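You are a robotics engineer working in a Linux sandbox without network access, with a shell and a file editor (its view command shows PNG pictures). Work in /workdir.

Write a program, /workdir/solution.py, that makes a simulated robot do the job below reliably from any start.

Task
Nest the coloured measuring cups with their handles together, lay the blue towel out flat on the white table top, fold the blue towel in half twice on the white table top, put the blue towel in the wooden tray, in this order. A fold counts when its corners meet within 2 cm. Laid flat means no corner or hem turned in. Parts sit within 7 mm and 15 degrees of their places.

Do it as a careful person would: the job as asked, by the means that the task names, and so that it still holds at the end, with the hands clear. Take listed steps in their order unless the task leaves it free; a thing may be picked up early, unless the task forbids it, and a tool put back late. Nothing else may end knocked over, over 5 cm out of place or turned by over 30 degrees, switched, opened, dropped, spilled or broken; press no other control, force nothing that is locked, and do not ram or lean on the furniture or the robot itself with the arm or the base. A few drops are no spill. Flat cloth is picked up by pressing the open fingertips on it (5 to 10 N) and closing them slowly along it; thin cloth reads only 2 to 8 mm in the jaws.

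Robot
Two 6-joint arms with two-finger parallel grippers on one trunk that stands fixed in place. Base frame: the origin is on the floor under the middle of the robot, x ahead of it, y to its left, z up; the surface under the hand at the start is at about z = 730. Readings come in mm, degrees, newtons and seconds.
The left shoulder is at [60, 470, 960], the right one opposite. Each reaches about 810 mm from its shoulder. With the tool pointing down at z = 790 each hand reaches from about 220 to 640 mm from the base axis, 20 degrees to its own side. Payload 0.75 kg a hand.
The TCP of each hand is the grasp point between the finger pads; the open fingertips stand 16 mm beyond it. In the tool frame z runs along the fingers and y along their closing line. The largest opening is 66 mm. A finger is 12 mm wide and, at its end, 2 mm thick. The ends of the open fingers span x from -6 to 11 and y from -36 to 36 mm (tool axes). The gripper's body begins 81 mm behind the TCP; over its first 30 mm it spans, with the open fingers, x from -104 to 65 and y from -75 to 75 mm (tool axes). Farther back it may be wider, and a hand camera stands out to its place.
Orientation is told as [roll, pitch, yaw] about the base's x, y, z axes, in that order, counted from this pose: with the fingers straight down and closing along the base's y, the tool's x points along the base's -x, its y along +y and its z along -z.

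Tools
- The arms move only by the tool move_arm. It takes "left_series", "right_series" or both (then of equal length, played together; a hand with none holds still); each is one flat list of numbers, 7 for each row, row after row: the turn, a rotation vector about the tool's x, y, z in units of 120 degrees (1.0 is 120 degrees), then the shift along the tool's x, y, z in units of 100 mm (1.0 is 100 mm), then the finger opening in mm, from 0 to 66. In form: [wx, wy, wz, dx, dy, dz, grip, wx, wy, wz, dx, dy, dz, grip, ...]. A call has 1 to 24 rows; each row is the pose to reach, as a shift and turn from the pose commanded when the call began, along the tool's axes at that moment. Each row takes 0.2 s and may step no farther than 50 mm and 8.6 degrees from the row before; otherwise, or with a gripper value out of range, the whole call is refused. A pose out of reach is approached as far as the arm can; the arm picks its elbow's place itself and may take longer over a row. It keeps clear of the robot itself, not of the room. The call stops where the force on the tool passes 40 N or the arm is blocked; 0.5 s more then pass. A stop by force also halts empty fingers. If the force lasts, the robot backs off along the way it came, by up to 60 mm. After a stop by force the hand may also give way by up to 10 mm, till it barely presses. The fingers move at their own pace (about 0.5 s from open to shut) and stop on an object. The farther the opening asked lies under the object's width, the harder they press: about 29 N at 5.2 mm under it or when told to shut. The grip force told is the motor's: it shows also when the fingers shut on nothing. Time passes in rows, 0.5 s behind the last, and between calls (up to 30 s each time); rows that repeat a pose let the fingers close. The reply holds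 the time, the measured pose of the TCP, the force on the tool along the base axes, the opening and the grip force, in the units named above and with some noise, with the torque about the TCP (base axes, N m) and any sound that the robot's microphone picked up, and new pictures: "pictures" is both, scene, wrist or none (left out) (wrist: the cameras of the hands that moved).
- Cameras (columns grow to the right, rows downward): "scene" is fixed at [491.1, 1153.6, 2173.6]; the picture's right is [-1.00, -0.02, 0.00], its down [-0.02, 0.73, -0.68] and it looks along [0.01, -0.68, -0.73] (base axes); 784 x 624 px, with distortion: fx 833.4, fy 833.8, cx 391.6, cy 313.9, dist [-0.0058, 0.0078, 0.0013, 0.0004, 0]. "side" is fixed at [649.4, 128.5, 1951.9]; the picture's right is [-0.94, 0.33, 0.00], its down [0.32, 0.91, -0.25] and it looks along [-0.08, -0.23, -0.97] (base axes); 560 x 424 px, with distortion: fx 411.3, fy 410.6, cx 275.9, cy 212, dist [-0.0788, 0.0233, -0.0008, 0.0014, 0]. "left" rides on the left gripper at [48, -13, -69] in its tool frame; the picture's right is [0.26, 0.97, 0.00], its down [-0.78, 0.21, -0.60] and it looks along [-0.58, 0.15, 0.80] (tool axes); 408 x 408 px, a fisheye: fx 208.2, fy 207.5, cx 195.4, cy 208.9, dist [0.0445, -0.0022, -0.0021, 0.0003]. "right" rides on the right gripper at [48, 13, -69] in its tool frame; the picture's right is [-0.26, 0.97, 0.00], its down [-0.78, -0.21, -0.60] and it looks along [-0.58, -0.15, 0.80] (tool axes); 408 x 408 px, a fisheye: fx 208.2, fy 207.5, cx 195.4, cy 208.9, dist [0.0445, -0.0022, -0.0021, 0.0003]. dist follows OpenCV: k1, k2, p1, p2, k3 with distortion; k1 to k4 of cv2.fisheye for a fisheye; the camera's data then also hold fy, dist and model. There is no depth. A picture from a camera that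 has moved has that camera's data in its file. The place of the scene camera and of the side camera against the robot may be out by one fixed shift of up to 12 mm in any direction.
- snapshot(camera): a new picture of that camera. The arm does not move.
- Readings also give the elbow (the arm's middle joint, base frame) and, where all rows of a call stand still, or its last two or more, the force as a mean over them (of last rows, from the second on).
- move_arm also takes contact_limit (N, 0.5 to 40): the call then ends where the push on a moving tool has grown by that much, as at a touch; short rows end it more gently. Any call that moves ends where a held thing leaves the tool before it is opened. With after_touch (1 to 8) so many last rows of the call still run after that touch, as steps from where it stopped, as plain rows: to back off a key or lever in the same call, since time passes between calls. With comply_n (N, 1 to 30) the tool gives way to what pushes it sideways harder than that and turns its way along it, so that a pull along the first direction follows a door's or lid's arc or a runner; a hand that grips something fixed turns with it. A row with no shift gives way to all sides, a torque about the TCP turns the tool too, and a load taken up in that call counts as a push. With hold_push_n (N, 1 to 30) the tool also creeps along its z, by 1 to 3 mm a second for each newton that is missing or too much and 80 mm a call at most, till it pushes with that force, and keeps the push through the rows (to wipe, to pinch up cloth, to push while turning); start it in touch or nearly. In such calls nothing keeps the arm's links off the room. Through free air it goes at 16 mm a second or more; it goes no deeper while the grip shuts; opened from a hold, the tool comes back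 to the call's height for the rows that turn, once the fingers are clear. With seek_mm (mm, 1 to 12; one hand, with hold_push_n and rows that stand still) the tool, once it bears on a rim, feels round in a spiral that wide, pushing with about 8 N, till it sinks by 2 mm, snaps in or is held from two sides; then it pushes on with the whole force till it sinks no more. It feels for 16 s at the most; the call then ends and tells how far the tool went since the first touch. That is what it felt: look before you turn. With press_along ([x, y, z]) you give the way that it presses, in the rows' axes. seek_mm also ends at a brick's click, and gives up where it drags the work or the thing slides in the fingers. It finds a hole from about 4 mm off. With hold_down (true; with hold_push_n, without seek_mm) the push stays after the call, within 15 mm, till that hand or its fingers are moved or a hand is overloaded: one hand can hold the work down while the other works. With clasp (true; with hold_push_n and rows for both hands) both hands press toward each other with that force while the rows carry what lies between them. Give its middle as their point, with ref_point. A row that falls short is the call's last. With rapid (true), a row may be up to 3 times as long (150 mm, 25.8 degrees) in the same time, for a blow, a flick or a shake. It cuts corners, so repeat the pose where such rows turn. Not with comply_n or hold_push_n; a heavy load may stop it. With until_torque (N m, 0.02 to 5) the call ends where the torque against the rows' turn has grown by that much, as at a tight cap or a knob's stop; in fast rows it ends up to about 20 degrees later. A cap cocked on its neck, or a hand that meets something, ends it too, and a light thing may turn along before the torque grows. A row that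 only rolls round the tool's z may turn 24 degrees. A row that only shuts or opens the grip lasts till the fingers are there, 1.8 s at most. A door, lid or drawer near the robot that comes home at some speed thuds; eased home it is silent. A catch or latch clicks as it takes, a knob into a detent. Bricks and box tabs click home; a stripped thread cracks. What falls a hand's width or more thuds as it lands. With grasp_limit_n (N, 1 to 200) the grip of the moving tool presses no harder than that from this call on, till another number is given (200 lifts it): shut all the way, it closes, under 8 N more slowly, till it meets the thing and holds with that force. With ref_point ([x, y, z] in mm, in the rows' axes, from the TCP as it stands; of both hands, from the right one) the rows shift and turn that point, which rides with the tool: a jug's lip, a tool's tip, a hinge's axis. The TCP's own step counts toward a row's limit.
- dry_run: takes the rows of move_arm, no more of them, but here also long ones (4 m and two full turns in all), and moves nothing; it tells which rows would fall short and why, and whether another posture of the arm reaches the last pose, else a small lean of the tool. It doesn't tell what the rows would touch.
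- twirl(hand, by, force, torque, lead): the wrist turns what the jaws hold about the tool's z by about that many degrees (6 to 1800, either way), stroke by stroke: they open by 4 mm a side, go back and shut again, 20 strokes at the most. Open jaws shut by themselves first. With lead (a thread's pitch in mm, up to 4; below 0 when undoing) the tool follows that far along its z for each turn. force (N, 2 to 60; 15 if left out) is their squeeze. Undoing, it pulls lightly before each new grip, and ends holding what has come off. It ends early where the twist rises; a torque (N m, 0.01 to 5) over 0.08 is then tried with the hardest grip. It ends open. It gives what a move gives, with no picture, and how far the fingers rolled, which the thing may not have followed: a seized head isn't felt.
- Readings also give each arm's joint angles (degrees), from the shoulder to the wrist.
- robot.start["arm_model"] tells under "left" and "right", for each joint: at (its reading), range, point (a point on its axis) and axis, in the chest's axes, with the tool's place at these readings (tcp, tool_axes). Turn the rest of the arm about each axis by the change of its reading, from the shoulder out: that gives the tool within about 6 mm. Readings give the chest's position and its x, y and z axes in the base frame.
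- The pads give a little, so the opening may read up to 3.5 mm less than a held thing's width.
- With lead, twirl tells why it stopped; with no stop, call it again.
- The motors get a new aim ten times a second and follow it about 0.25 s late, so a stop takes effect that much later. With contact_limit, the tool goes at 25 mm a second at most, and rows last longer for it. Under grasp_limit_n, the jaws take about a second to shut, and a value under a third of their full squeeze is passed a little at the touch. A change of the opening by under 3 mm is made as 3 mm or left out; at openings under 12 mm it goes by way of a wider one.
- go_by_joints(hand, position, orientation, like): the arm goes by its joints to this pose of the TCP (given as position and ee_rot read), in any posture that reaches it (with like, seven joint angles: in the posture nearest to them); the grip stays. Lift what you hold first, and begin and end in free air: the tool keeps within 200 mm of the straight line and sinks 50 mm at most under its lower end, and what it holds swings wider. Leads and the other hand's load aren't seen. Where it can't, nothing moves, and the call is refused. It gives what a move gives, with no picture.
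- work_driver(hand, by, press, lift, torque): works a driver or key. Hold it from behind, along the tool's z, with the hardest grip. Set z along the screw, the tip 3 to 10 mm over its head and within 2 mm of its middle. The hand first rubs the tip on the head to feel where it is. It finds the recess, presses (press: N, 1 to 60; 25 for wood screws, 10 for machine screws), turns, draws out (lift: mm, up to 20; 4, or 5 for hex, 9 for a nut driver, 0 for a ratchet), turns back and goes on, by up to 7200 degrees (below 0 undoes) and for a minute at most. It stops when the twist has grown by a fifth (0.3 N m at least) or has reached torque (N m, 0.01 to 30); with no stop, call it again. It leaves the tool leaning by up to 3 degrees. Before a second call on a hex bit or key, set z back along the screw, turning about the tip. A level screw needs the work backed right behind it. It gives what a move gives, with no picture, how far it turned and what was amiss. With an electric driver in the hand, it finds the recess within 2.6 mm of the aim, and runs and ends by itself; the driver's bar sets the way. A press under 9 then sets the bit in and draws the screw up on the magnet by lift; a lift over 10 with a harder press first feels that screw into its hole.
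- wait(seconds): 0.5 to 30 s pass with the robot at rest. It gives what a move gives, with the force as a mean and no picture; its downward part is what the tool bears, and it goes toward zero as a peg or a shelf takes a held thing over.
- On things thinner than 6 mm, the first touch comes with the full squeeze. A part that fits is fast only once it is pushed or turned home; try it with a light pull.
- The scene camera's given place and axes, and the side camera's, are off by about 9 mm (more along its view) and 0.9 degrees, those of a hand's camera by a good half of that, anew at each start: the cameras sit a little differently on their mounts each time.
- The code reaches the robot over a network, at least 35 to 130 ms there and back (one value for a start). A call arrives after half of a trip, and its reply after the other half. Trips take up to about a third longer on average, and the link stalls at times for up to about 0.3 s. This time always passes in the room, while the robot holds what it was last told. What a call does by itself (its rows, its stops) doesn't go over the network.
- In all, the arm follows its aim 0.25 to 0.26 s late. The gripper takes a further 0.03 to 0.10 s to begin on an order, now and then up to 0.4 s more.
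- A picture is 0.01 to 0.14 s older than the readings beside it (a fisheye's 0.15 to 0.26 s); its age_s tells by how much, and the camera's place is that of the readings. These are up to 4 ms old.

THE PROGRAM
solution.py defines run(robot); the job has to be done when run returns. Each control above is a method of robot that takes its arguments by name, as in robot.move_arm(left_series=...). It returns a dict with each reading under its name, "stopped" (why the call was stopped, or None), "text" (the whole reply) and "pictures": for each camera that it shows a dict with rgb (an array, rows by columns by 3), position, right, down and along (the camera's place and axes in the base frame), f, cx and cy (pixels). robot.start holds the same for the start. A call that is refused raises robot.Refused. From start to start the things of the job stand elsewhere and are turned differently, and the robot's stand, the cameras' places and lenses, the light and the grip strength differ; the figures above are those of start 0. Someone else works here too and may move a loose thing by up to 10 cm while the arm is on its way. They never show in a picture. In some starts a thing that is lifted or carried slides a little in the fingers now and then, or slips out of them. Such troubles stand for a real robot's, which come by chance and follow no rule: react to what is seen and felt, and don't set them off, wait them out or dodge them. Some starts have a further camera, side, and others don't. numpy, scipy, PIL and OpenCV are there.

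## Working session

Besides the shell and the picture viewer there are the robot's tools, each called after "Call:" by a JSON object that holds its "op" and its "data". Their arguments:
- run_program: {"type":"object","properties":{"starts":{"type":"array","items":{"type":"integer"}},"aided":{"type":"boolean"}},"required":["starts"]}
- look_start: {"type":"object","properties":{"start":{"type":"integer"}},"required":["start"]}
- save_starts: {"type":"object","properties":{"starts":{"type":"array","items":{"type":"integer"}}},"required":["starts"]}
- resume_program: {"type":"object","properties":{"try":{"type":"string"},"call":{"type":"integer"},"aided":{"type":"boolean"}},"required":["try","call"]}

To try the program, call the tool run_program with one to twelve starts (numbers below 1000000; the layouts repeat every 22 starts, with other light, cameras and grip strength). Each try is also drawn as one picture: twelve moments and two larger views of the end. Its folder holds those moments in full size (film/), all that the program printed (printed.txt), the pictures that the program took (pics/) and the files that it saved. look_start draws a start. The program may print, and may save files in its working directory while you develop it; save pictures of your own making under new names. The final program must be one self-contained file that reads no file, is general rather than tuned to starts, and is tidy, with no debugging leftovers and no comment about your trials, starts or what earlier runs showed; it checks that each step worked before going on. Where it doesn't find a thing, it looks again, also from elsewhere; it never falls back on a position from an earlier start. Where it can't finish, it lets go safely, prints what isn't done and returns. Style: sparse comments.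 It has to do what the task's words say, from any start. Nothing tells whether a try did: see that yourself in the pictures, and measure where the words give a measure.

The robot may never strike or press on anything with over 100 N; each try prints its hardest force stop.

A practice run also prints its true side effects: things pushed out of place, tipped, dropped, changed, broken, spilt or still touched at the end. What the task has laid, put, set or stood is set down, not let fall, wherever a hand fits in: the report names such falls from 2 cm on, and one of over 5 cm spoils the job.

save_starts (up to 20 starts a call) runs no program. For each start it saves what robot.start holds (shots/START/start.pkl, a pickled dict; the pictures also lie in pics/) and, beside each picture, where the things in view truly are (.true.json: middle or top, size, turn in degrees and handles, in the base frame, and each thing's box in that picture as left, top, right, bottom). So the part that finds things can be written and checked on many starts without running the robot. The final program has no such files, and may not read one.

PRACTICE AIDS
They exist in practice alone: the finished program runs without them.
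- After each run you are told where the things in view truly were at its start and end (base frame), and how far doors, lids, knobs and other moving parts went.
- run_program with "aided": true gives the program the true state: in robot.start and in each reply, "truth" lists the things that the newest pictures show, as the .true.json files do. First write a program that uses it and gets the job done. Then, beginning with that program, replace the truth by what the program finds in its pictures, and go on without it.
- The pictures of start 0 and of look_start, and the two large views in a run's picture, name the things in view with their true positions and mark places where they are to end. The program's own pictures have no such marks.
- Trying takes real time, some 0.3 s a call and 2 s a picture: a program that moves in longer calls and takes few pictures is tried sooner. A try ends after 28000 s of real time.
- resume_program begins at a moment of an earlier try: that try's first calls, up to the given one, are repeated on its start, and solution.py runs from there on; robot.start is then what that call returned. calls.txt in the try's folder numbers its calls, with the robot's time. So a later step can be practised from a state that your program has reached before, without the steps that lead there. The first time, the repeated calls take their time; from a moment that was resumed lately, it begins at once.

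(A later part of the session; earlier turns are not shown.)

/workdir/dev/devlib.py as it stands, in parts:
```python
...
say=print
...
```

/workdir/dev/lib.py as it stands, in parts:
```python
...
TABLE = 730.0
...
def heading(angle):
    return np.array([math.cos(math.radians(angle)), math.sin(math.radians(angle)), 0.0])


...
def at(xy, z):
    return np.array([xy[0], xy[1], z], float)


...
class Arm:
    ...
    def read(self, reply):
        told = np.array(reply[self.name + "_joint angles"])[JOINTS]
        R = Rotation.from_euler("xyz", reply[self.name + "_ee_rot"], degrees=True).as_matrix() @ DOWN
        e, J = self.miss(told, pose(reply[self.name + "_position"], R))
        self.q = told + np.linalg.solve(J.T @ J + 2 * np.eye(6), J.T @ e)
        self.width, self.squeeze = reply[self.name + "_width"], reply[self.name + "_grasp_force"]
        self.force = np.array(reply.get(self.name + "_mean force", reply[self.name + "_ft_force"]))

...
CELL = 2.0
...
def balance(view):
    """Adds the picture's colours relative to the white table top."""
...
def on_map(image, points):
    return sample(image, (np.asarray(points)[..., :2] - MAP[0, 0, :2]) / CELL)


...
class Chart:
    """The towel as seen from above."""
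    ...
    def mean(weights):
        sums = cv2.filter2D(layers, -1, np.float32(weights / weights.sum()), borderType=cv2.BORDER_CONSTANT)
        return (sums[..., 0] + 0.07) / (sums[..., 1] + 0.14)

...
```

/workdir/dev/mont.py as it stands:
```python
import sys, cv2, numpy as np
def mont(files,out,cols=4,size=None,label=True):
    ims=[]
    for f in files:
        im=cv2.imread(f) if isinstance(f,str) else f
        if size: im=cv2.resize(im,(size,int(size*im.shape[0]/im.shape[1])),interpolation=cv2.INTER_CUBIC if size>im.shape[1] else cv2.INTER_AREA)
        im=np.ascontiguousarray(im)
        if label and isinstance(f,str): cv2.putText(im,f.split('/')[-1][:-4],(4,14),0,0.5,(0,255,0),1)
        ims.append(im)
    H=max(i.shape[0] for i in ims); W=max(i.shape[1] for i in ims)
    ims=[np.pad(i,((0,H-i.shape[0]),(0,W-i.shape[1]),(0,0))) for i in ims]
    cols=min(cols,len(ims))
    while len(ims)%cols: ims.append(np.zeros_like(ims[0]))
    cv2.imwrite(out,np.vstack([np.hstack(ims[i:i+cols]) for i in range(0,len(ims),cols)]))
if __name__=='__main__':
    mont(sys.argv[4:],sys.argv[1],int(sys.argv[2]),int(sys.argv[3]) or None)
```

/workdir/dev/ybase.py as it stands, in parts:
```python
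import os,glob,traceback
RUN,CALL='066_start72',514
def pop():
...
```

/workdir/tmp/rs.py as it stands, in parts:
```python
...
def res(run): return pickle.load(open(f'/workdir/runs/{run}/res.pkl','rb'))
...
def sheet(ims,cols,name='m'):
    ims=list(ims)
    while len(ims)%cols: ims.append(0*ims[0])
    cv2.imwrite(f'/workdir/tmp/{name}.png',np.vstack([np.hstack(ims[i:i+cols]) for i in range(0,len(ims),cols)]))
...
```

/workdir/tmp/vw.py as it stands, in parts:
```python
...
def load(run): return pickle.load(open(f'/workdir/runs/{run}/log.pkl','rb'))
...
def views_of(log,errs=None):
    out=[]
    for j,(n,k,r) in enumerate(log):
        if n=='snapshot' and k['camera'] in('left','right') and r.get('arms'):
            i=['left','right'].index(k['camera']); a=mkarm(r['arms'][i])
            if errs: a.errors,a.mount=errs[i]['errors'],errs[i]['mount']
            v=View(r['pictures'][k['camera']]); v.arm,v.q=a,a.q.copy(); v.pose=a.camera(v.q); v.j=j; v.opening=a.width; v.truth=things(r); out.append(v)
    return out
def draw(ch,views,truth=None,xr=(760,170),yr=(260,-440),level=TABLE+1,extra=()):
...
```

```bash
cd /workdir && cat src/p4_cups.py
```

```text
# ---------------------------------------------------------------- nesting the cups

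PARK = {"left": ((300, 330, 1000), -30), "right": ((300, -330, 1000), 30)}
SURVEY = {"left": [((270, 290, 900), -35, 8), ((400, 260, 930), -60, 0), ((520, 240, 930), -140, -8),
                   ((420, 130, 960), 0, -12), ((460, 80, 905), 70, 0), ((340, 40, 920), 15, 18)],
          "right": [((270, -250, 930), 55, 15), ((450, -100, 925), 125, 0), ((470, 20, 935), 60, 25),
                    ((380, -40, 960), 50, -5), ((280, 10, 905), 0, 0), ((370, -10, 905), 150, 10)]}
BITE = 10.0
PAD = 2.5
AJAR = 22.0
FLOOR = 4.0
DROP = 10.0
ASKEW, ASIDE = 9.0, 5.3


def reach_for(arm, target):
    return arm.solve(target, arm.seed(target))


def go(rig, arm, target):
    q = arm.solve(target)
    if q is None or np.abs(q - arm.goal).max() > 60:
        q = reach_for(arm, target)
    if q is None:
        raise Trouble(f"the {arm.name} hand cannot reach {target[:3, 3].round()}")
    rig.travel({arm: q})


def park(rig, *arms):
    rig.travel({arm: reach_for(arm, hand_pose(*PARK[arm.name])) for arm in arms})


def strain(arm, T):
    """Distance from the shoulder to the wrist."""
    return norm(T[..., :3, 3] - 200 * T[..., :3, 2] - arm.shoulder)


class Pinch:
    """A way to hold a cup by its wall: where on the rim, with the cup on which side, and how much the hand leans."""

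    def __init__(self, cup, azimuth, side, lean):
        self.lean, self.spot = lean, (azimuth, side)
        self.handle_hidden = abs(side * (azimuth - 180) + 70)
        wall = heading(azimuth) * (cup.radius - WALL / 2) + UP * (cup.height - BITE)
        self.hand = hand_pose(wall, azimuth + 90 * side, lean) @ pose((-PAD, 0, -TIP))
        self.outer_finger = heading(azimuth) * (cup.radius + 10)
        back, inward = -heading(azimuth + 90 * side), -heading(azimuth)
        self.peek = back * 5 + inward * cup.radius / 2 + UP * 100
        self.aside = back * 15 + inward * (cup.radius + 42) + UP * 80

    def over(self, T):
        return T @ shifted(self.hand, self.peek)

    def beside(self, T):
        return T @ shifted(self.hand, self.aside)


class Nesting:
    def __init__(self, rig):
        self.rig = rig
        self.cups = [Cup(*kind) for kind in CUP_KINDS]
        self.bare = self.site = self.moving = self.astray = self.lookout = None
        self.settled = False
        self.pinches, self.tried, self.failed, self.rejected = {}, None, [], []
        for cup in self.cups:
            pinches = [Pinch(cup, azimuth, side, lean) for azimuth in range(60, 301, 15) for side in (-1, 1)
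                       for lean in (0, 12, -12, 22, 30, 37, 43)]
            still = np.eye(4)
            self.pinches[cup] = pinches, np.array([[p.over(still), p.hand, p.beside(still), p.hand] for p in pinches])

    def survey(self):
        rig, views = self.rig, []
        for arm in rig.arms:
            rig.jump(arm, reach_for(arm, hand_pose(*PARK[arm.name])))
        for arm in rig.arms[::-1]:
            for place in SURVEY[arm.name]:
                go(rig, arm, hand_pose(*place))
                views += rig.look(arm)
            park(rig, arm)
            seat_camera(arm, views[-len(SURVEY[arm.name]):])
        calibrate(rig, self.cups, views)
        self.bare = bare_table(views, self.cups)

    def room_around(self, points, without, reserved=True):
        """Distance of the points from all cups but the given one, and from the place reserved for the nest."""
        taken = [cup.footprint() for cup in self.cups if cup is not without and cup.pose is not None]
        if reserved and self.site is not None and without is not self.cups[0]:
            taken.append(self.cups[0].footprint(self.site))
        centres, radii = map(np.concatenate, zip(*taken))
        return (norm((np.asarray(points)[..., None, :] - centres)[..., :2]) - radii).min(-1)

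    def plan(self, arm, cup, source, target, nesting):
        """The easiest pinch with which the arm can take the cup from source to target, and its cost."""
        pinches, stations = self.pinches[cup]
        stations = np.concatenate([source @ stations[:, :2], target @ stations[:, 2:]], 1)
        strains = strain(arm, stations).max(1)
        fingers = np.array([pinch.outer_finger for pinch in pinches])
        room = self.room_around(carry(source, fingers), cup, reserved=False)
        if not nesting:
            room = np.minimum(room, self.room_around(carry(target, fingers), cup))
        costs = np.array([(abs(pinch.lean) + 0.07 * pinch.handle_hidden) * (1 if nesting else 0.3) for pinch in pinches])
        costs += 0.2 * (strains - 555).clip(0) + (25 - room).clip(0) + 0.002 * strains
        costs += [25 * self.failed.count((arm, cup, pinch.spot)) for pinch in pinches]
        possible = (strains < 587) & (room > 10) & (clearance(stations).min(1) > 0)
        for k in [k for k in costs.argsort() if possible[k]][:25]:
            qs = [reach_for(arm, T) for T in stations[k]]
            if all(q is not None and arm.room(q) > 2 and q[4] > 12 for q in qs):
                way = [arm.tool(q) @ inv(pinches[k].hand) for q in np.linspace(qs[0], qs[2], 10)[1:]]
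                if min(map(cup.nearest, way)) > min(STAND_FRONT + 8, cup.nearest(source)):
                    return costs[k], arm, pinches[k]
        return math.inf, arm, None

    def best_plan(self, cup, source, target, nesting):
        return min((self.plan(arm, cup, source, target, nesting) for arm in self.rig.arms), key=lambda plan: plan[0])

    def seat(self, cup):
        """Where the cup belongs in the next larger one."""
        outer = self.cups[self.cups.index(cup) - 1]
        twist = wrap(yaw_of(self.cups[0].pose) - yaw_of(outer.pose))
        return outer.pose @ pose(UP * FLOOR, turn(UP * twist))

    def way_station(self, cup, goal, nesting):
        """A free place for the cup from which it is easy to take on to goal, and the cost of going by it."""
        free = cv2.distanceTransform(self.bare, cv2.DIST_L2, 5) * CELL
        spots = GRID[::7, ::7][free[::7, ::7] > cup.radius + 10]
        spots = spots[self.room_around(spots, cup) > cup.radius + 12]
        reaches = np.array([norm((spots - arm.shoulder)[:, :2]) for arm in self.rig.arms])
        far = norm((cup.pose[:3, 3] - self.rig.left.shoulder)[:2]) > 700
        order = reaches[0].clip(500) + far * reaches[1].clip(620) + 0.05 * norm(spots - cup.pose[:3, 3])
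        best = math.inf, None
        for count, spot in enumerate(spots[order.argsort()[:60]]):
            for yaw in range(0, 360, 45):
                T = standing(*spot[:2], yaw)
                points, radii = cup.footprint(T)
                if (self.room_around(points, cup) - radii).min() > 12 and on_grid(free, points).min() > 6:
                    cost = self.best_plan(cup, cup.pose, T, False)[0]
                    if cost < best[0]:
                        cost += self.best_plan(cup, T, goal, nesting)[0]
                        best = (cost, T) if cost < best[0] else best
            if best[0] < 12 + count:
                break
        return best

    def in_the_way(self, site):
        """The cups that stand where the largest one would."""
        points, radii = self.cups[0].footprint(site)
        return [cup for cup in self.cups[1:] if (norm((points[:, None] - cup.footprint()[0])[..., :2])
                                                 - radii[:, None] - cup.footprint()[1]).min() < 12]

    def choose_site(self):
        """A place for the nest by the table's left edge, out of the towel's way."""
        red, left = self.cups[0], self.rig.left
        free = cv2.distanceTransform(self.bare, cv2.DIST_L2, 5) * CELL
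        spots = GRID[::5, ::5][free[::5, ::5] > red.radius + 12]
        spots = spots[norm((spots - left.shoulder)[:, :2]) < 550]
        sites = [standing(*spot[:2], yaw) for spot in spots[spots[:, 1] > spots[:, 1].max() - 40]
                 for yaw in range(0, 181, 30)]
        sites = [site for site in sites if all(gap(site, other)[0] > 30 for other in self.rejected)]
        sites.sort(key=lambda site: 20 * len(self.in_the_way(site)) - site[1, 3] + 0.4 * abs(site[0, 3] - 410))
        for site in sites[:150]:
            parked = [(cup, cup.pose) for cup in self.in_the_way(site)]
            for cup, _ in parked:
                cup.pose = None
            cost = self.plan(left, red, red.pose, site, False)[0]
            for cup, T in parked:
                cup.pose = T
            if cost < math.inf:
                return site
        return None

    def stack(self):
        return [cup for cup in self.cups if cup.nested or cup is self.cups[0]]

    def see_nest(self, view):
        """Updates the poses of the nested cups; tells whether the innermost was seen."""
        *outer, top = self.stack()
        before = top.pose
        if not top.locate(view):
            return False
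        moved = gap(before, top.pose)[0] > 10
        for cup in outer:
            cup.pose = top.pose @ inv(before) @ cup.pose if moved else cup.pose
            cup.track(view, cup.pose)
        return True

    def search(self, seen, name):
        """Looks from the survey's places in turn until seen accepts a picture."""
        rig = self.rig
        for arm in rig.arms:
            arm.grip = OPEN
            park(rig, *rig.arms)
            for place in SURVEY[arm.name]:
                go(rig, arm, hand_pose(*place))
                if seen(rig.look(arm)[0]):
                    return
        raise Trouble(f"the {name} is not to be seen")

    def pick(self, arm, cup, pinch):
        """Takes the cup by its wall and lifts it."""
        rig = self.rig
        arm.grip = AJAR
        grasp = cup.pose @ pinch.hand
        rig.move(arm, shifted(grasp, UP * 60), shifted(grasp, UP * 42))
        self.moving = arm, cup, grasp
        rig.lower({arm: grasp}, [24, 13, 0], step=6.5)
        if (arm.tool() - grasp)[2, 3] > 5:
            raise Trouble(f"the fingers did not get round the {cup.name} cup's wall")
        print('  grasp', (arm.tool() - grasp)[:3, 3], arm.offset)  # DEBUG
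        rig.fingers([arm], 0, 7)
        if not arm.holds() or arm.width > 6:
            raise Trouble(f"missed the {cup.name} cup")
        rig.move(arm, shifted(grasp, UP * 15), shifted(grasp, UP * 75), step=20)

    def in_hand(self, arm, cup, view, held):
        """The cup's pose in the tool's frame."""
        T, agree = cup.fit(view, arm.tool() @ held, [2, 2, 2, 2, 2, 4], (16, 8, 4, 2.5, 2.5))
        d = inv(arm.tool()) @ T  # DEBUG
        print('  held', agree, d[:3, 3] - held[:3, 3], turn_of(d[:3, :3] @ held[:3, :3].T), arm.width)  # DEBUG
        if agree < 12 or not arm.holds():
            raise Trouble(f"the {cup.name} cup is not in the hand")
        return inv(arm.tool()) @ T

    def set_down(self, arm, cup, pinch, target):
        rig = self.rig
        go(rig, arm, pinch.beside(target))
        hand = target @ inv(self.in_hand(arm, cup, rig.look(arm)[0], inv(pinch.hand)))
        rig.move(arm, shifted(hand, UP * 70), shifted(hand, UP * 32), step=20)
        rig.lower({arm: hand}, [18, 8, 0.5], step=5)
        cup.pose, cup.shifted = target, True

    def insert(self, arm, cup, pinch):
        """Lowers the held cup into the innermost one and moves both onto the axis of the largest."""
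        rig, red, outer = self.rig, self.cups[0], self.stack()[-1]
        go(rig, arm, pinch.beside(self.seat(cup)))
        view = rig.look(arm)[0]
        held = self.in_hand(arm, cup, view, inv(pinch.hand))
        before = outer.pose
        if not self.see_nest(view):
            self.astray = outer
            raise Trouble("the nest is not in its place")
        print('  outer', outer.pose[:3, 3] - before[:3, 3], outer.pose[:3, 3] - red.pose[:3, 3], round(yaw_of(outer.pose)))  # DEBUG
        target = self.seat(cup)
        hand, rim = target @ inv(held), outer.height - FLOOR
        rig.move(arm, shifted(hand, UP * (rim + 38)), shifted(hand, UP * (rim + 29)), step=20)
        rig.lower({arm: hand}, [rim + 17, rim + 8, rim + 5, rim + 2, rim - 10])
        print('  in', arm.tool()[:3, 3] - hand[:3, 3] - UP * (rim - 10), arm.force)  # DEBUG
        if (arm.tool() - hand)[2, 3] > rim - 5:
            raise Trouble(f"the {cup.name} cup caught on the rim")
        aside = at((red.pose - target)[:2, 3].clip(-7, 7), 0)
        rig.move(arm, shifted(arm.wanted(), UP * (DROP + 16 - rim)), shifted(arm.wanted(), UP * (DROP + 10 - rim) + aside), step=6)
        print('  down', arm.tool()[:3, 3] - hand[:3, 3] - UP * DROP - aside, arm.force)  # DEBUG
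        cup.pose, cup.nested, cup.foot = shifted(target, aside), True, outer.foot + FLOOR

    def release(self, arm):
        rig = self.rig
        self.moving = None
        rig.fingers([arm], 14)
        rig.move(arm, shifted(arm.wanted(), UP * 25), step=10)
        arm.grip = OPEN

    def poise(self, arm, point, yaw):
        """Brings the fingertips down to point, closing across yaw; returns the tool's pose there, or None."""
        for lean in (0, 12, -12, 24, -24):
            for flip in (0, 180):
                T = fingertips(point, yaw + flip, lean)
                q = reach_for(arm, shifted(T, UP * 60))
                if q is not None and strain(arm, T) < 578 and arm.room(q) > 4 and q[4] > 12 and clearance(T) > 0:
                    self.rig.travel({arm: q})
                    self.rig.move(arm, shifted(T, UP * 40))
                    self.rig.lower({arm: T}, [24, 13, 0], step=6.5)
                    return T
        return None

    def adjust(self, askew=ASKEW, aside=ASIDE):
        """Nudges the cups if the innermost handle is off or they are not on one axis. Tells whether it did."""
        rig, arm, stack = self.rig, self.lookout[0], self.stack()
        red, cup = stack[0], stack[-1]
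        yaw, twist = yaw_of(red.pose), wrap(yaw_of(cup.pose) - yaw_of(red.pose))
        rim = at(cup.pose[:2, 3], cup.foot + cup.height - 6)
        outermost, innermost = (at((inner.pose - red.pose)[:2, 3], 0) for inner in (stack[1], cup))
        if abs(twist) > 22:
            arm.grip = 0
            bearings = yaw + np.sign(twist) * np.linspace(abs(twist) + 25, 22, 10)
            arc = [rim + (cup.radius + 35) * heading(angle) for angle in bearings]
            T = self.poise(arm, arc[0], bearings.mean())
            if T is not None:
                rig.move(arm, *[shifted(T, point - arc[0]) for point in arc], step=6)
        elif abs(twist) > askew:
            arm.grip = OPEN
            T = self.poise(arm, rim + (cup.radius + 38) * heading(yaw), yaw)
            if T is not None:
                rig.fingers([arm], 25, 5)
                rig.fingers([arm], 40)
        elif max(norm(outermost), norm(innermost)) > aside:
            # The innermost cup is pushed from within; once their play is used up, it takes the others along.
            off, carried = (outermost, stack[1:]) if norm(outermost) > aside - 1.5 else (innermost, [cup])
            play = sum(outer.radius - WALL - inner.radius for outer, inner in zip(carried, carried[1:]))
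            spare, free = min(2, play / 4), cup.radius - WALL - 4.5
            arm.grip = 0
            T = self.poise(arm, rim, bearing(off) + 90)
            if T is not None:
                ends = [spare - play - free, spare + free, 0] if play > 2 else [-play - free, 0]
                rig.move(arm, *[shifted(T, end * unit(off) - innermost) for end in ends], step=3)
        else:
            return False
        rig.move(arm, shifted(arm.wanted(), UP * 40), step=15)
        return T is not None

    def true_up(self, *tolerances):
        """Looks into the nest, and nudges its cups until they sit on one axis with their handles together."""
        (arm, pinch), top = self.lookout, self.stack()[-1]
        for retries in (3, 2, 1, 0):
            arm.grip = OPEN
            go(self.rig, arm, pinch.over(self.seat(top)))
            if not self.see_nest(self.rig.look(arm)[0]):
                self.astray = top
                raise Trouble(f"the {top.name} cup is not where it was put")
            print('  nest', round(wrap(yaw_of(top.pose) - yaw_of(self.cups[0].pose)), 1), [round(norm((cup.pose - self.cups[0].pose)[:2, 3]), 1) for cup in self.stack()[1:]], len(self.rig.robot.log) - 1)  # DEBUG
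            if not (retries and self.adjust(*tolerances)):
                return

    def transfer(self, cup, target=None):
        """Takes the cup to target, or into the nest. Tells whether it did; it does not if the cup has moved."""
        rig = self.rig
        _, arm, pinch = self.best_plan(cup, cup.pose, self.seat(cup) if target is None else target, target is None)
        if pinch is None:
            raise Trouble(f"there is no way to take the {cup.name} cup")
        self.tried = arm, cup, pinch.spot
        other = rig.left if arm is rig.right else rig.right
        if gap(other.wanted(), hand_pose(*PARK[other.name]))[0] > 20:
            park(rig, other)
        arm.grip = OPEN
        go(rig, arm, pinch.over(cup.pose))
        before = cup.pose
        if not cup.locate(rig.look(arm)[0]):
            self.astray = cup
            raise Trouble(f"the {cup.name} cup is not in its place")
        print(cup.name, arm.name, pinch.lean, cup.pose[:3, 3] - before[:3, 3], 'nest' if target is None else target[:2, 3])  # DEBUG
        if max(gap(before, cup.pose)) > 10:
            return False
        self.pick(arm, cup, pinch)
        if target is None:
            self.insert(arm, cup, pinch)
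        else:
            self.set_down(arm, cup, pinch, target)
        self.release(arm)
        if cup.nested:
            self.lookout = arm, pinch
            self.true_up()
            return True
        go(rig, arm, pinch.over(cup.pose))
        if not cup.locate(rig.look(arm)[0]):
            self.astray = cup
            raise Trouble(f"the {cup.name} cup is not where it was put")
        return True

    def advance(self):
        """Takes the next step."""
        red = self.cups[0]
        lost = self.astray or next((cup for cup in self.cups if cup.pose is None), None)
        self.astray = None
        if lost in self.stack()[1:]:
            self.search(self.see_nest, "nest")
            park(self.rig, *self.rig.arms)
            if self.adjust():
                self.true_up()
        elif lost:
            self.search(lambda view: lost.locate(view, 1000), lost.name + " cup")
        elif not self.settled:
            self.site = self.choose_site() if self.site is None else self.site
            blocking = [] if self.site is None else self.in_the_way(self.site)
            station = self.way_station(blocking[0], self.site, True)[1] if blocking else None
            if station is not None:
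                self.transfer(blocking[0], station)
            elif blocking:
                self.rejected.append(self.site)
                self.site = None
            elif self.site is None or self.transfer(red, self.site):
                self.settled, self.site = True, None
        else:
            cup = self.cups[len(self.stack())]
            direct = self.best_plan(cup, cup.pose, self.seat(cup), True)[0]
            limit = 60 if cup.shifted else 18
            cost, station = self.way_station(cup, self.seat(cup), True) if direct > limit else (math.inf, None)
            self.transfer(cup, station if cost < direct + 3 else None)

    def let_go(self):
        """Puts back a cup that is still in the hand, and lifts the hands clear."""
        rig = self.rig
        if self.moving:
            arm, cup, grasp = self.moving
            if arm.holds() and gap(arm.wanted(), grasp)[0] > 12:
                rig.move(arm, shifted(arm.wanted(), UP * max(0, (grasp - arm.wanted())[2, 3] + 95)), step=20)
                go(rig, arm, shifted(grasp, UP * 95))
                rig.move(arm, shifted(grasp, UP * 32), step=20)
                rig.lower({arm: grasp}, [18, 1], step=5)
            self.release(arm)
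        for arm in rig.arms:
            if arm.wanted()[2, 3] < TABLE + 130:
                rig.move(arm, shifted(arm.wanted(), UP * 60))

    def nest(self):
        for _ in range(40):
            if len(self.stack()) == len(self.cups) and not self.astray:
                return
            try:
                self.advance()
            except Trouble as trouble:
                print(trouble)
                self.failed.append(self.tried)
                self.let_go()
        raise Trouble("the cups are not nested")
```

```bash
cd /workdir && cat tmp/y.py tmp/rs.py; cat tmp/vw.py; for r in 064 065 066; do echo == $r; cat runs/${r}_start72/printed.txt | cut -c1-260 | head -32; done
```

```text
exec(open('/workdir/tmp/rs.py').read())
def ysheet(rs,cols=6,size=300,only=None,half=110):
    ims=[]
    for r in rs:
        r=runs(r)[0]; log=load(r)
        for e in res(r):
            if 'tips' not in e or only and not re.match(only,e['label']): continue
            for j in range(e['call']-2,e['call']+1):
                n,k,x=log[j]
                if n!='snapshot' or any(log[i][0]!='snapshot' for i in range(j,e['call']+1)): continue
                p=x['pictures'][k['camera']]; o=[t for t in things(x) if 'towel' in t['name']]
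                if k['camera'] in('scene','side'): im=crop(p,o[0]['centre'] if o else (420,-90,760),half if k['camera']=='scene' else int(half*0.75),size)
                else: im=np.ascontiguousarray(cv2.resize(p['rgb'][...,::-1],(size,size),interpolation=cv2.INTER_AREA if size<408 else cv2.INTER_CUBIC))
                ims.append(label(im,r[:3]+' '+e['label']))
    sheet(ims,cols)
if __name__=='__main__':
    a=[x for x in sys.argv[1:] if '=' not in x]; k={x.split('=')[0]:(int(x.split('=')[1]) if x.split('=')[1].isdigit() else x.split('=')[1]) for x in sys.argv[1:] if '=' in x}; ysheet(a,**k)
exec(open('/workdir/tmp/vw.py').read())
import glob
def res(run): return pickle.load(open(f'/workdir/runs/{run}/res.pkl','rb'))
def runs(p): return sorted([d.split('/')[-1] for d in glob.glob(f'/workdir/runs/{p}*')],key=lambda s:int(s.split('start')[1]))
def pic(log,call,cam):
    for j in range(call,call-4,-1):
        n,k,r=log[j]
        if n=='snapshot' and k['camera']==cam: return r['pictures'][cam]
def crop(p,centre,half,size):
    v=View(p); u=v.project(np.array(centre,float)); u=u.round().astype(int); im=np.pad(v.rgb,((200,200),(200,200),(0,0)))[u[1]+200-half:u[1]+200+half,u[0]+200-half:u[0]+200+half,::-1]
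    return np.ascontiguousarray(cv2.resize(im,(size,size),interpolation=cv2.INTER_CUBIC))
def sheet(ims,cols,name='m'):
    ims=list(ims)
    while len(ims)%cols: ims.append(0*ims[0])
    cv2.imwrite(f'/workdir/tmp/{name}.png',np.vstack([np.hstack(ims[i:i+cols]) for i in range(0,len(ims),cols)]))
def label(im,s,y=18,c=(0,0,220)): cv2.putText(im,s,(4,y),0,0.55,c,2); return im
import sys
exec(open('/workdir/dev/lib.py').read()); exec(open('/workdir/dev/devlib.py').read())
sys.path.insert(0,'/workdir/dev')
from mont import mont
def load(run): return pickle.load(open(f'/workdir/runs/{run}/log.pkl','rb'))
def mkarm(d):
    a=Arm.__new__(Arm); a.offset=np.zeros(3); a.__dict__.update(d); return a
def views_of(log,errs=None):
    out=[]
    for j,(n,k,r) in enumerate(log):
        if n=='snapshot' and k['camera'] in('left','right') and r.get('arms'):
            i=['left','right'].index(k['camera']); a=mkarm(r['arms'][i])
            if errs: a.errors,a.mount=errs[i]['errors'],errs[i]['mount']
            v=View(r['pictures'][k['camera']]); v.arm,v.q=a,a.q.copy(); v.pose=a.camera(v.q); v.j=j; v.opening=a.width; v.truth=things(r); out.append(v)
    return out
def draw(ch,views,truth=None,xr=(760,170),yr=(260,-440),level=TABLE+1,extra=()):
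    im=np.stack([mosaic(views,lambda v:np.ascontiguousarray(v.image[...,c]),level)[0] for c in (2,1,0)],-1)
    xs=np.arange(xr[0],xr[1],-1.); ys=np.arange(yr[0],yr[1],-1.)
    P=np.stack([*np.meshgrid(xs,ys,indexing='ij'),np.zeros((len(xs),len(ys)))],-1)
    im=np.ascontiguousarray(np.uint8((on_map(np.float32(im),P)*190).clip(0,255)))
    px=lambda p:(int(round(yr[0]-p[1])),int(round(xr[0]-p[0])))
    if ch.found:
        cv2.polylines(im,[np.array([px(p) for p in ch.outline])],True,(0,160,0),1)
        for c in ch.corners:
            cv2.line(im,px(c.tip),px(c.tip+40*heading(c.inward)),(0,0,255) if c.square else (0,200,255),2); cv2.putText(im,f'{c.angle:.0f}/{c.blunt:.0f}',px(c.tip),0,0.55,(0,0,0),2)
    if truth is not None:
        for i,p in enumerate(truth): cv2.circle(im,px(p),4,(255,0,255),1); cv2.putText(im,str(i),px(p+[14,14,0]),0,0.6,(255,0,255),2)
    for p in extra: cv2.circle(im,px(p),5,(0,255,255),-1)
    return im
def tcorn(v,G):
    for o in v.truth:
        if 'towel' in o['name']: return carry(G,o['own_corners'])
== 064
half 622 q 303 q3 303 [[-8, 103, 1], [-6, 97, 2], [15, -199, 1], [-7, -174, 1]] top 739.0 [65.7, 65.5]
box [[349.0, 20.0], [367.0, -270.0], [582.0, -255.0], [562.0, 42.0]]
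spine jaw 2.5 7.2
lifted 639 [[196, -10, 3], [193, -16, 1], [167, 260, 1], [186, 288, 1]] [65.7, 2.5]
traced 654 [[175, -3, 3], [173, -14, 1], [163, 256, 1], [180, 285, 1]] [29.7, 2.5]
traced 657 [[197, -5, 1], [191, 6, 3], [162, 256, 1], [179, 285, 1]] [29.8, 2.5]
bitten 663 [[196, 2, 3], [190, 15, 14], [162, 256, 1], [179, 285, 1]] [3.3, 2.5]
uhang 673 q 317 q3 317 [[-17, 19, 331], [-4, 22, 313], [20, -41, 22], [-16, -17, 58]] top 1069.0 [2.8, 2.5]
span 167.12015363390907 [array([-0.3,  0.3, -4.3]), array([-3.4, -3.2, -2.7])]
ulaid 680 q 242 q3 242 [[48, 21, 146], [70, 23, 137], [-118, -44, 1], [-100, -29, 14]] top 882.0 [2.8, 2.4]
low [[353.0, -10.0, 731.0], [374.0, 0.0, 744.0]] hands [array([544., -29., 866.]), array([ 506., -189.,  868.])]
^^^^^^^^^^^^^^^^^^^^^^^^^^^^^^^^^^^^^^^^^^^^^^^^^^^^^^^^^^^^^^^^^^^^^^^^^^^^^^^^^^^^^
  File "solution.py", line 1508, in sweep
    rig.follow({arm: [station[arm] for station in stations] for arm in stations[0]}, step=step)
    ~~~~~~~~~~^^^^^^^^^^^^^^^^^^^^^^^^^^^^^^^^^^^^^^^^^^^^^^^^^^^^^^^^^^^^^^^^^^^^^^^^^^^^^^^^^
  File "solution.py", line 378, in follow
    raise Trouble(f"the {arm.name} hand cannot reach {T[:3, 3].round()}")
<run_path>.Trouble: the left hand cannot reach [474. -76. 843.]

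clock 8606 8766
== 065
half 622 q 303 q3 303 [[-17, 102, 1], [-14, 96, 2], [31, -197, 1], [7, -174, 1]] top 743.0 [65.7, 65.5]
box [[338.0, 10.0], [380.0, -279.0], [593.0, -247.0], [548.0, 48.0]]
spine jaw 2.9 7.9
page 641 [[206, 2, 4], [205, -5, 3], [182, 272, 1], [201, 300, 1]] [65.7, 2.8]
in 656 [[211, 7, 14], [209, 3, 16], [182, 272, 1], [201, 300, 1]] [65.7, 2.8]
back 659 [[208, 5, 25], [210, 8, 25], [181, 272, 1], [200, 300, 1]] [65.7, 2.8]
bitten 665 [[209, 6, 33], [210, 12, 37], [182, 269, 1], [201, 295, 1]] [3.3, 2.8]
uhang 674 q 295 q3 295 [[-10, 11, 332], [-2, 13, 333], [11, -24, 41], [-16, -34, 55]] top 1067.0 [2.6, 2.8]
span 166.36795913739996 [array([ 4. , -7.8,  0.8]), array([-3.4, -2.4, -2.8])]
ulaid 680 q 214 q3 214 [[46, 11, 158], [47, 11, 159], [-94, -22, 1], [-99, -39, 15]] top 890.0 [2.6, 2.8]
low [[372.0, 14.0, 731.0], [367.0, -3.0, 745.0]] hands [array([529.,  18., 865.]), array([ 529., -149.,  867.])]
closed 688 q 39 q3 39 [[-7, -3, 33], [-4, -2, 36], [11, 5, 1], [-4, -2, 6]] top 766.0 [3.1, 2.8]
quarter 693 q 37 q3 37 [[-13, -5, 1], [-9, -3, 6], [21, 9, 1], [5, 1, 4]] top 751.0 [13.9, 13.8]
clock 9224 9423
== 066
half 622 q 303 q3 303 [[-18, 102, 1], [-14, 96, 2], [31, -197, 1], [6, -175, 1]] top 744.0 [65.7, 65.5]
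box [[339.0, 9.0], [380.0, -279.0], [593.0, -246.0], [548.0, 48.0]]
spine jaw 2.6 14.0
page 641 [[210, 2, 3], [210, -4, 2], [179, 272, 1], [199, 299, 1]] [65.7, 2.6]
in 656 [[215, 2, 11], [216, 7, 12], [179, 272, 1], [198, 299, 1]] [65.7, 2.6]
back 660 [[214, 5, 21], [214, 8, 22], [178, 272, 1], [197, 299, 1]] [65.7, 2.6]
bitten 666 [[212, 4, 29], [212, 13, 36], [179, 268, 1], [199, 294, 1]] [3.2, 2.6]
uhang 674 q 293 q3 293 [[-11, 6, 330], [-3, 9, 330], [14, -16, 39], [-21, -31, 53]] top 1064.0 [2.6, 2.6]
span 165.50310700257995 [array([  4.1, -10.5,   1.1]), array([-4. , -0.2, -2.3])]
ulaid 680 q 224 q3 224 [[50, 5, 158], [53, 6, 161], [-103, -12, 1], [-99, -27, 16]] top 891.0 [2.6, 2.5]
low [[359.0, 31.0, 731.0], [363.0, 16.0, 746.0]] hands [array([529.,  17., 867.]), array([ 528., -148.,  867.])]
peek 685 q 87 [[412, 28, 74], [413, 28, 75], [367, 33, 1], [369, 17, 16]] tips [[432, -4, 55], [433, -169, 56]] [2.6, 2.5] top 806.0
closed 690 q 40 [[383, 29, 32], [386, 29, 36], [367, 31, 1], [369, 15, 16]] tips [[402, -4, 13], [403, -168, 10]] [2.9, 2.6] top 768.0
quarter 696 q 16 q3 15 [[0, -2, 11], [-1, -4, 12], [0, 6, 1], [-5, -5, 12]] top 771.0 [13.8, 13.6]
quarter 696 q 16 [[362, 21, 11], [361, 19, 12], [362, 29, 1], [357, 18, 12]] tips [[362, 0, 76], [404, -207, 76]] [13.8, 13.6] top 771.0
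before 706 q 16 [[362, 21, 11], [361, 19, 12], [362, 29, 1], [357, 18, 12]] tips [[299, 327, 254], [491, -247, 234]] [65.8, 65.5] top 771.0
box [[356.0, 27.0], [377.0, -185.0], [508.0, -172.0], [499.0, 38.0]]
lean 0
taken 719 q 14 [[361, 28, 9], [361, 27, 10], [363, 34, 1], [356, 26, 10]] tips [[295, 329, 253], [442, -162, 3]] [65.8, 6.2] top 768.0
h60 722 q 14 [[361, 35, 9], [360, 33, 10], [362, 42, 1], [356, 33, 10]] tips [[296, 329, 253], [441, -142, 61]] [65.8, 2.4] top 799.0
h120 725 q 13 [[360, 20, 8], [359, 18, 9], [361, 26, 1], [355, 17, 9]] tips [[296, 329, 254], [438, -117, 121]] [65.8, 2.4] top 853.0
hang 728 q 42 [[387, -68, 13], [378, -53, 18], [399, -89, 11], [388, -84, 17]] tips [[295, 329, 254], [431, -64, 235]] [65.8, 2.4] top 968.0
over 737 q 35 [[296, -509, 23], [285, -493, 30], [311, -516, 25], [297, -519, 29]] tips [[295, 329, 254], [290, -467, 248]] [65.8, 2.2] top 979.0
land 744 q 23 [[289, -510, 8], [292, -522, 17], [301, -524, 7], [304, -527, 14]] tips [[295, 329, 255], [495, -483, 19]] [65.8, 2.8] top 776.0
free 749 q 23 [[289, -510, 8], [292, -522, 17], [302, -524, 7], [304, -527, 14]] tips [[295, 329, 255], [515, -485, 107]] [65.8, 19.7] top 776.0
clock 9726 51
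```

```bash
cd /workdir && python3 tmp/y.py 066 cols=4 size=408 half=85 'only=ulaid|upeek|uclosed|ufree'
```

```text
(no output)
```

View /workdir/tmp/m.png

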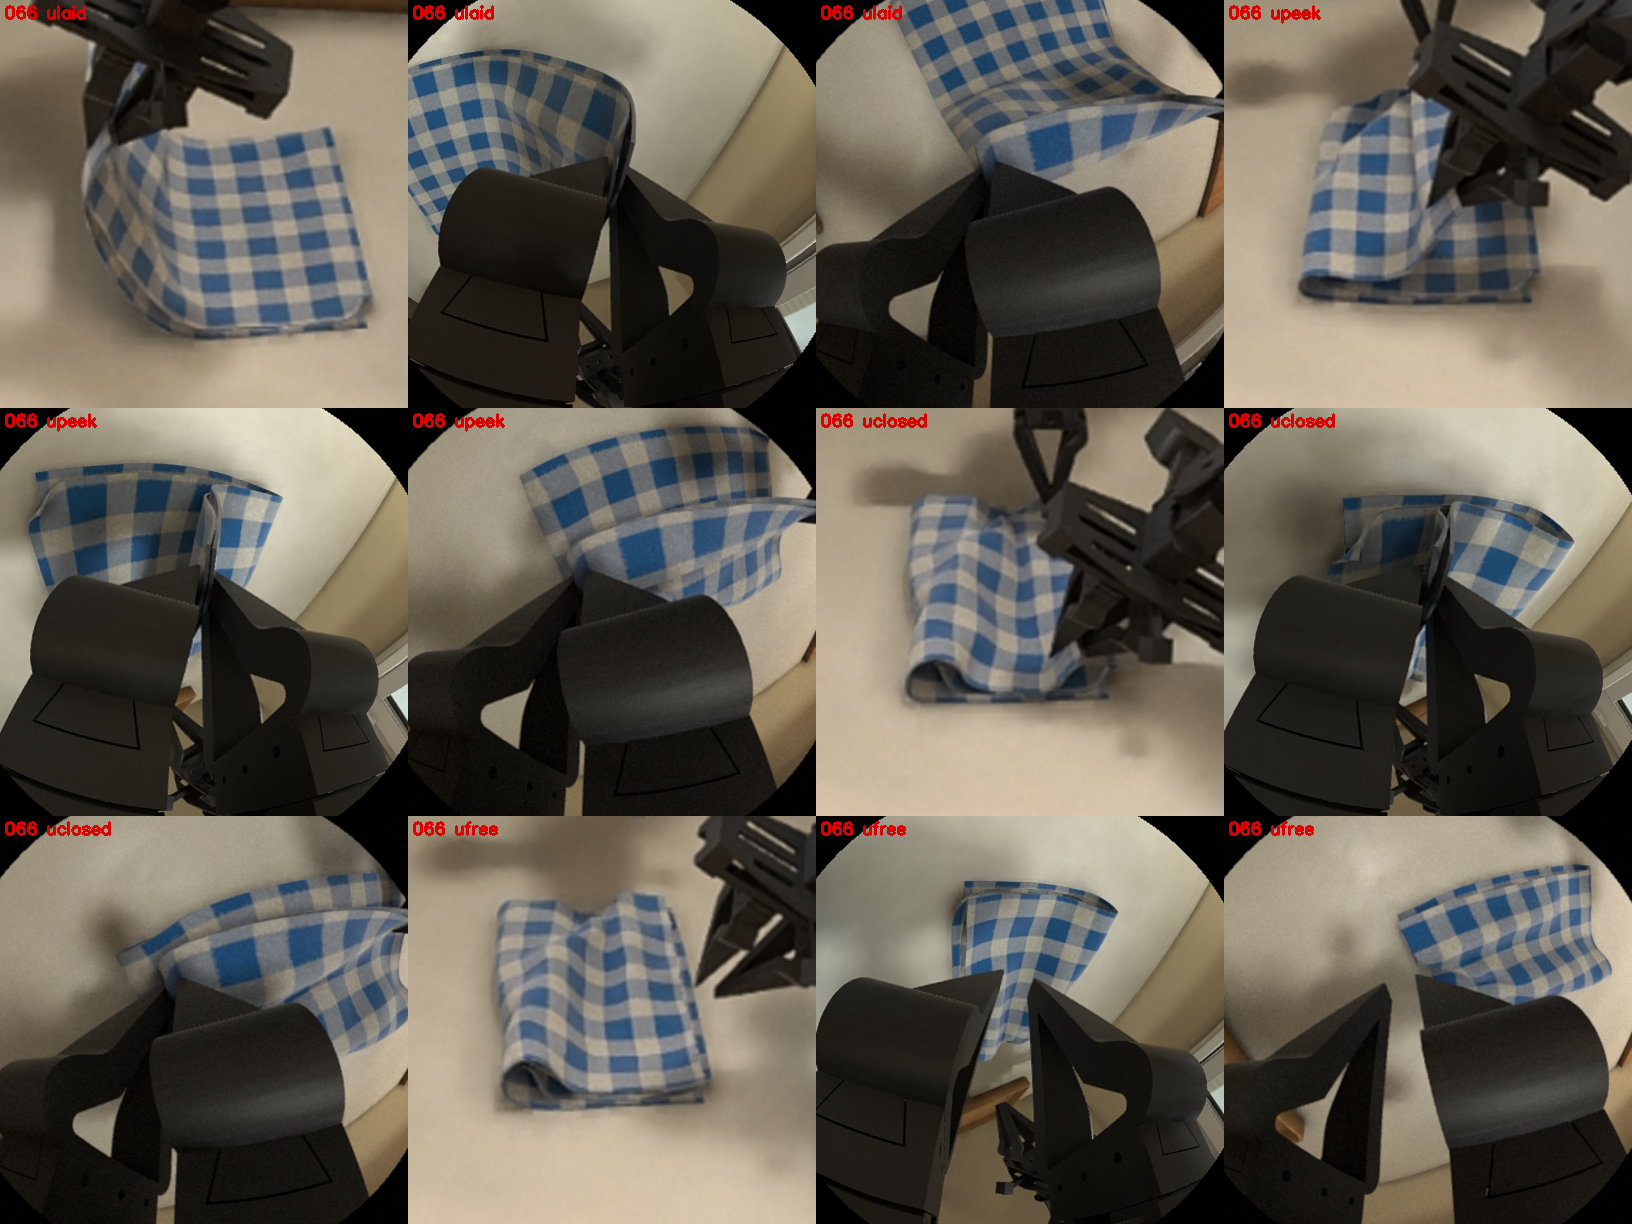

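```bash
cd /workdir && cat > tmp/pk.py <<'E'
exec(open('/workdir/tmp/rs.py').read())
def edge(self, point, inward, stretch):
    s, t = np.meshgrid(np.arange(-40, 41), np.arange(*stretch, CELL))
    first = on_map(self.mask, point + s[..., None] * heading(inward) + t[..., None] * heading(inward + 90)).argmax(1)
    return np.percentile(s[0, first[first > 0]], 30) if (first > 0).mean() > 0.6 else math.nan
log=load('066_start72'); V=views_of(log); e=[e for e in res('066_start72') if e['label']=='upeek'][0]
vs=[balance(v) for v in V if e['call']-2<=v.j<=e['call']]; ims=[]
for v in vs:
    ch=Chart([v],TABLE+2); ims.append(draw(ch,[v],None,(600,280),(100,-260)))
    for g in ((360,25),(375,40),(350,10)):
        c=at(g,TABLE); d=edge(ch,c,0,(-60,-20)); c=c+d*heading(0); n=edge(ch,c,-90,(6,36)); c=c+n*heading(-90)
        r=at(g,TABLE)-212*heading(90); d=edge(ch,r,0,(20,60)); r=r+d*heading(0); n=edge(ch,r,90,(-36,-6)); r=r+n*heading(90)
        say(v.arm.name,c,r)
sheet(ims,2)
E
python3 tmp/pk.py; grep -a "^##\|STOP\|cannot\|crease" runs/055_start75/dbg.txt | tail -12 | cut -c1-160
```

```text
left [361.  32. 730.] [nan nan nan]
left [361.  32. 730.] [nan nan nan]
left [nan nan nan] [nan nan nan]
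right [361.  29. 730.] [ 369.  -179.6  730. ]
right [361.  29. 730.] [ 367.  -177.8  730. ]
right [361.  29. 730.] [ 371.  -181.6  730. ]
## !_of_reach 989 1398 open 1.0 top 740.0 sides (436, 297, 427, 294) diag (527, 520) [[233, -278, 731], [264, 157, 731], [560, 135, 739], [527, -291, 737]]
## !_of_reach 1007 1420 open 1.0 top 740.0 sides (436, 297, 427, 294) diag (527, 520) [[233, -278, 731], [264, 157, 731], [560, 135, 739], [527, -291, 737]]
## !_of_reach 1025 1443 open 1.0 top 740.0 sides (436, 297, 427, 294) diag (527, 520) [[233, -278, 731], [264, 157, 731], [560, 135, 739], [527, -291, 737]]
## !_of_reach 1043 1465 open 1.0 top 740.0 sides (436, 297, 427, 294) diag (527, 520) [[233, -278, 731], [264, 157, 731], [560, 135, 739], [527, -291, 737]]
## !_of_reach 1061 1488 open 1.0 top 740.0 sides (436, 297, 427, 294) diag (527, 520) [[233, -278, 731], [264, 157, 731], [560, 135, 739], [527, -291, 737]]
## !_of_reach 1079 1511 open 1.0 top 740.0 sides (436, 297, 427, 294) diag (527, 520) [[233, -278, 731], [264, 157, 731], [560, 135, 739], [527, -291, 737]]
## !_of_reach 1097 1533 open 1.0 top 740.0 sides (436, 297, 427, 294) diag (527, 520) [[233, -278, 731], [264, 157, 731], [560, 135, 739], [527, -291, 737]]
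## !_of_reach 1115 1556 open 1.0 top 740.0 sides (436, 297, 427, 294) diag (527, 520) [[233, -278, 731], [264, 157, 731], [560, 135, 739], [527, -291, 737]]
## !_of_reach 1133 1578 open 1.0 top 740.0 sides (436, 297, 427, 294) diag (527, 520) [[233, -278, 731], [264, 157, 731], [560, 135, 739], [527, -291, 737]]
## !_of_reach 1151 1601 open 1.0 top 740.0 sides (436, 297, 427, 294) diag (527, 520) [[233, -278, 731], [264, 157, 731], [560, 135, 739], [527, -291, 737]]
## !_of_reach 1169 1624 open 1.0 top 740.0 sides (436, 297, 427, 294) diag (527, 520) [[233, -278, 731], [264, 157, 731], [560, 135, 739], [527, -291, 737]]
## !_of_reach 1187 1647 open 1.0 top 740.0 sides (436, 297, 427, 294) diag (527, 520) [[233, -278, 731], [264, 157, 731], [560, 135, 739], [527, -291, 737]]
```

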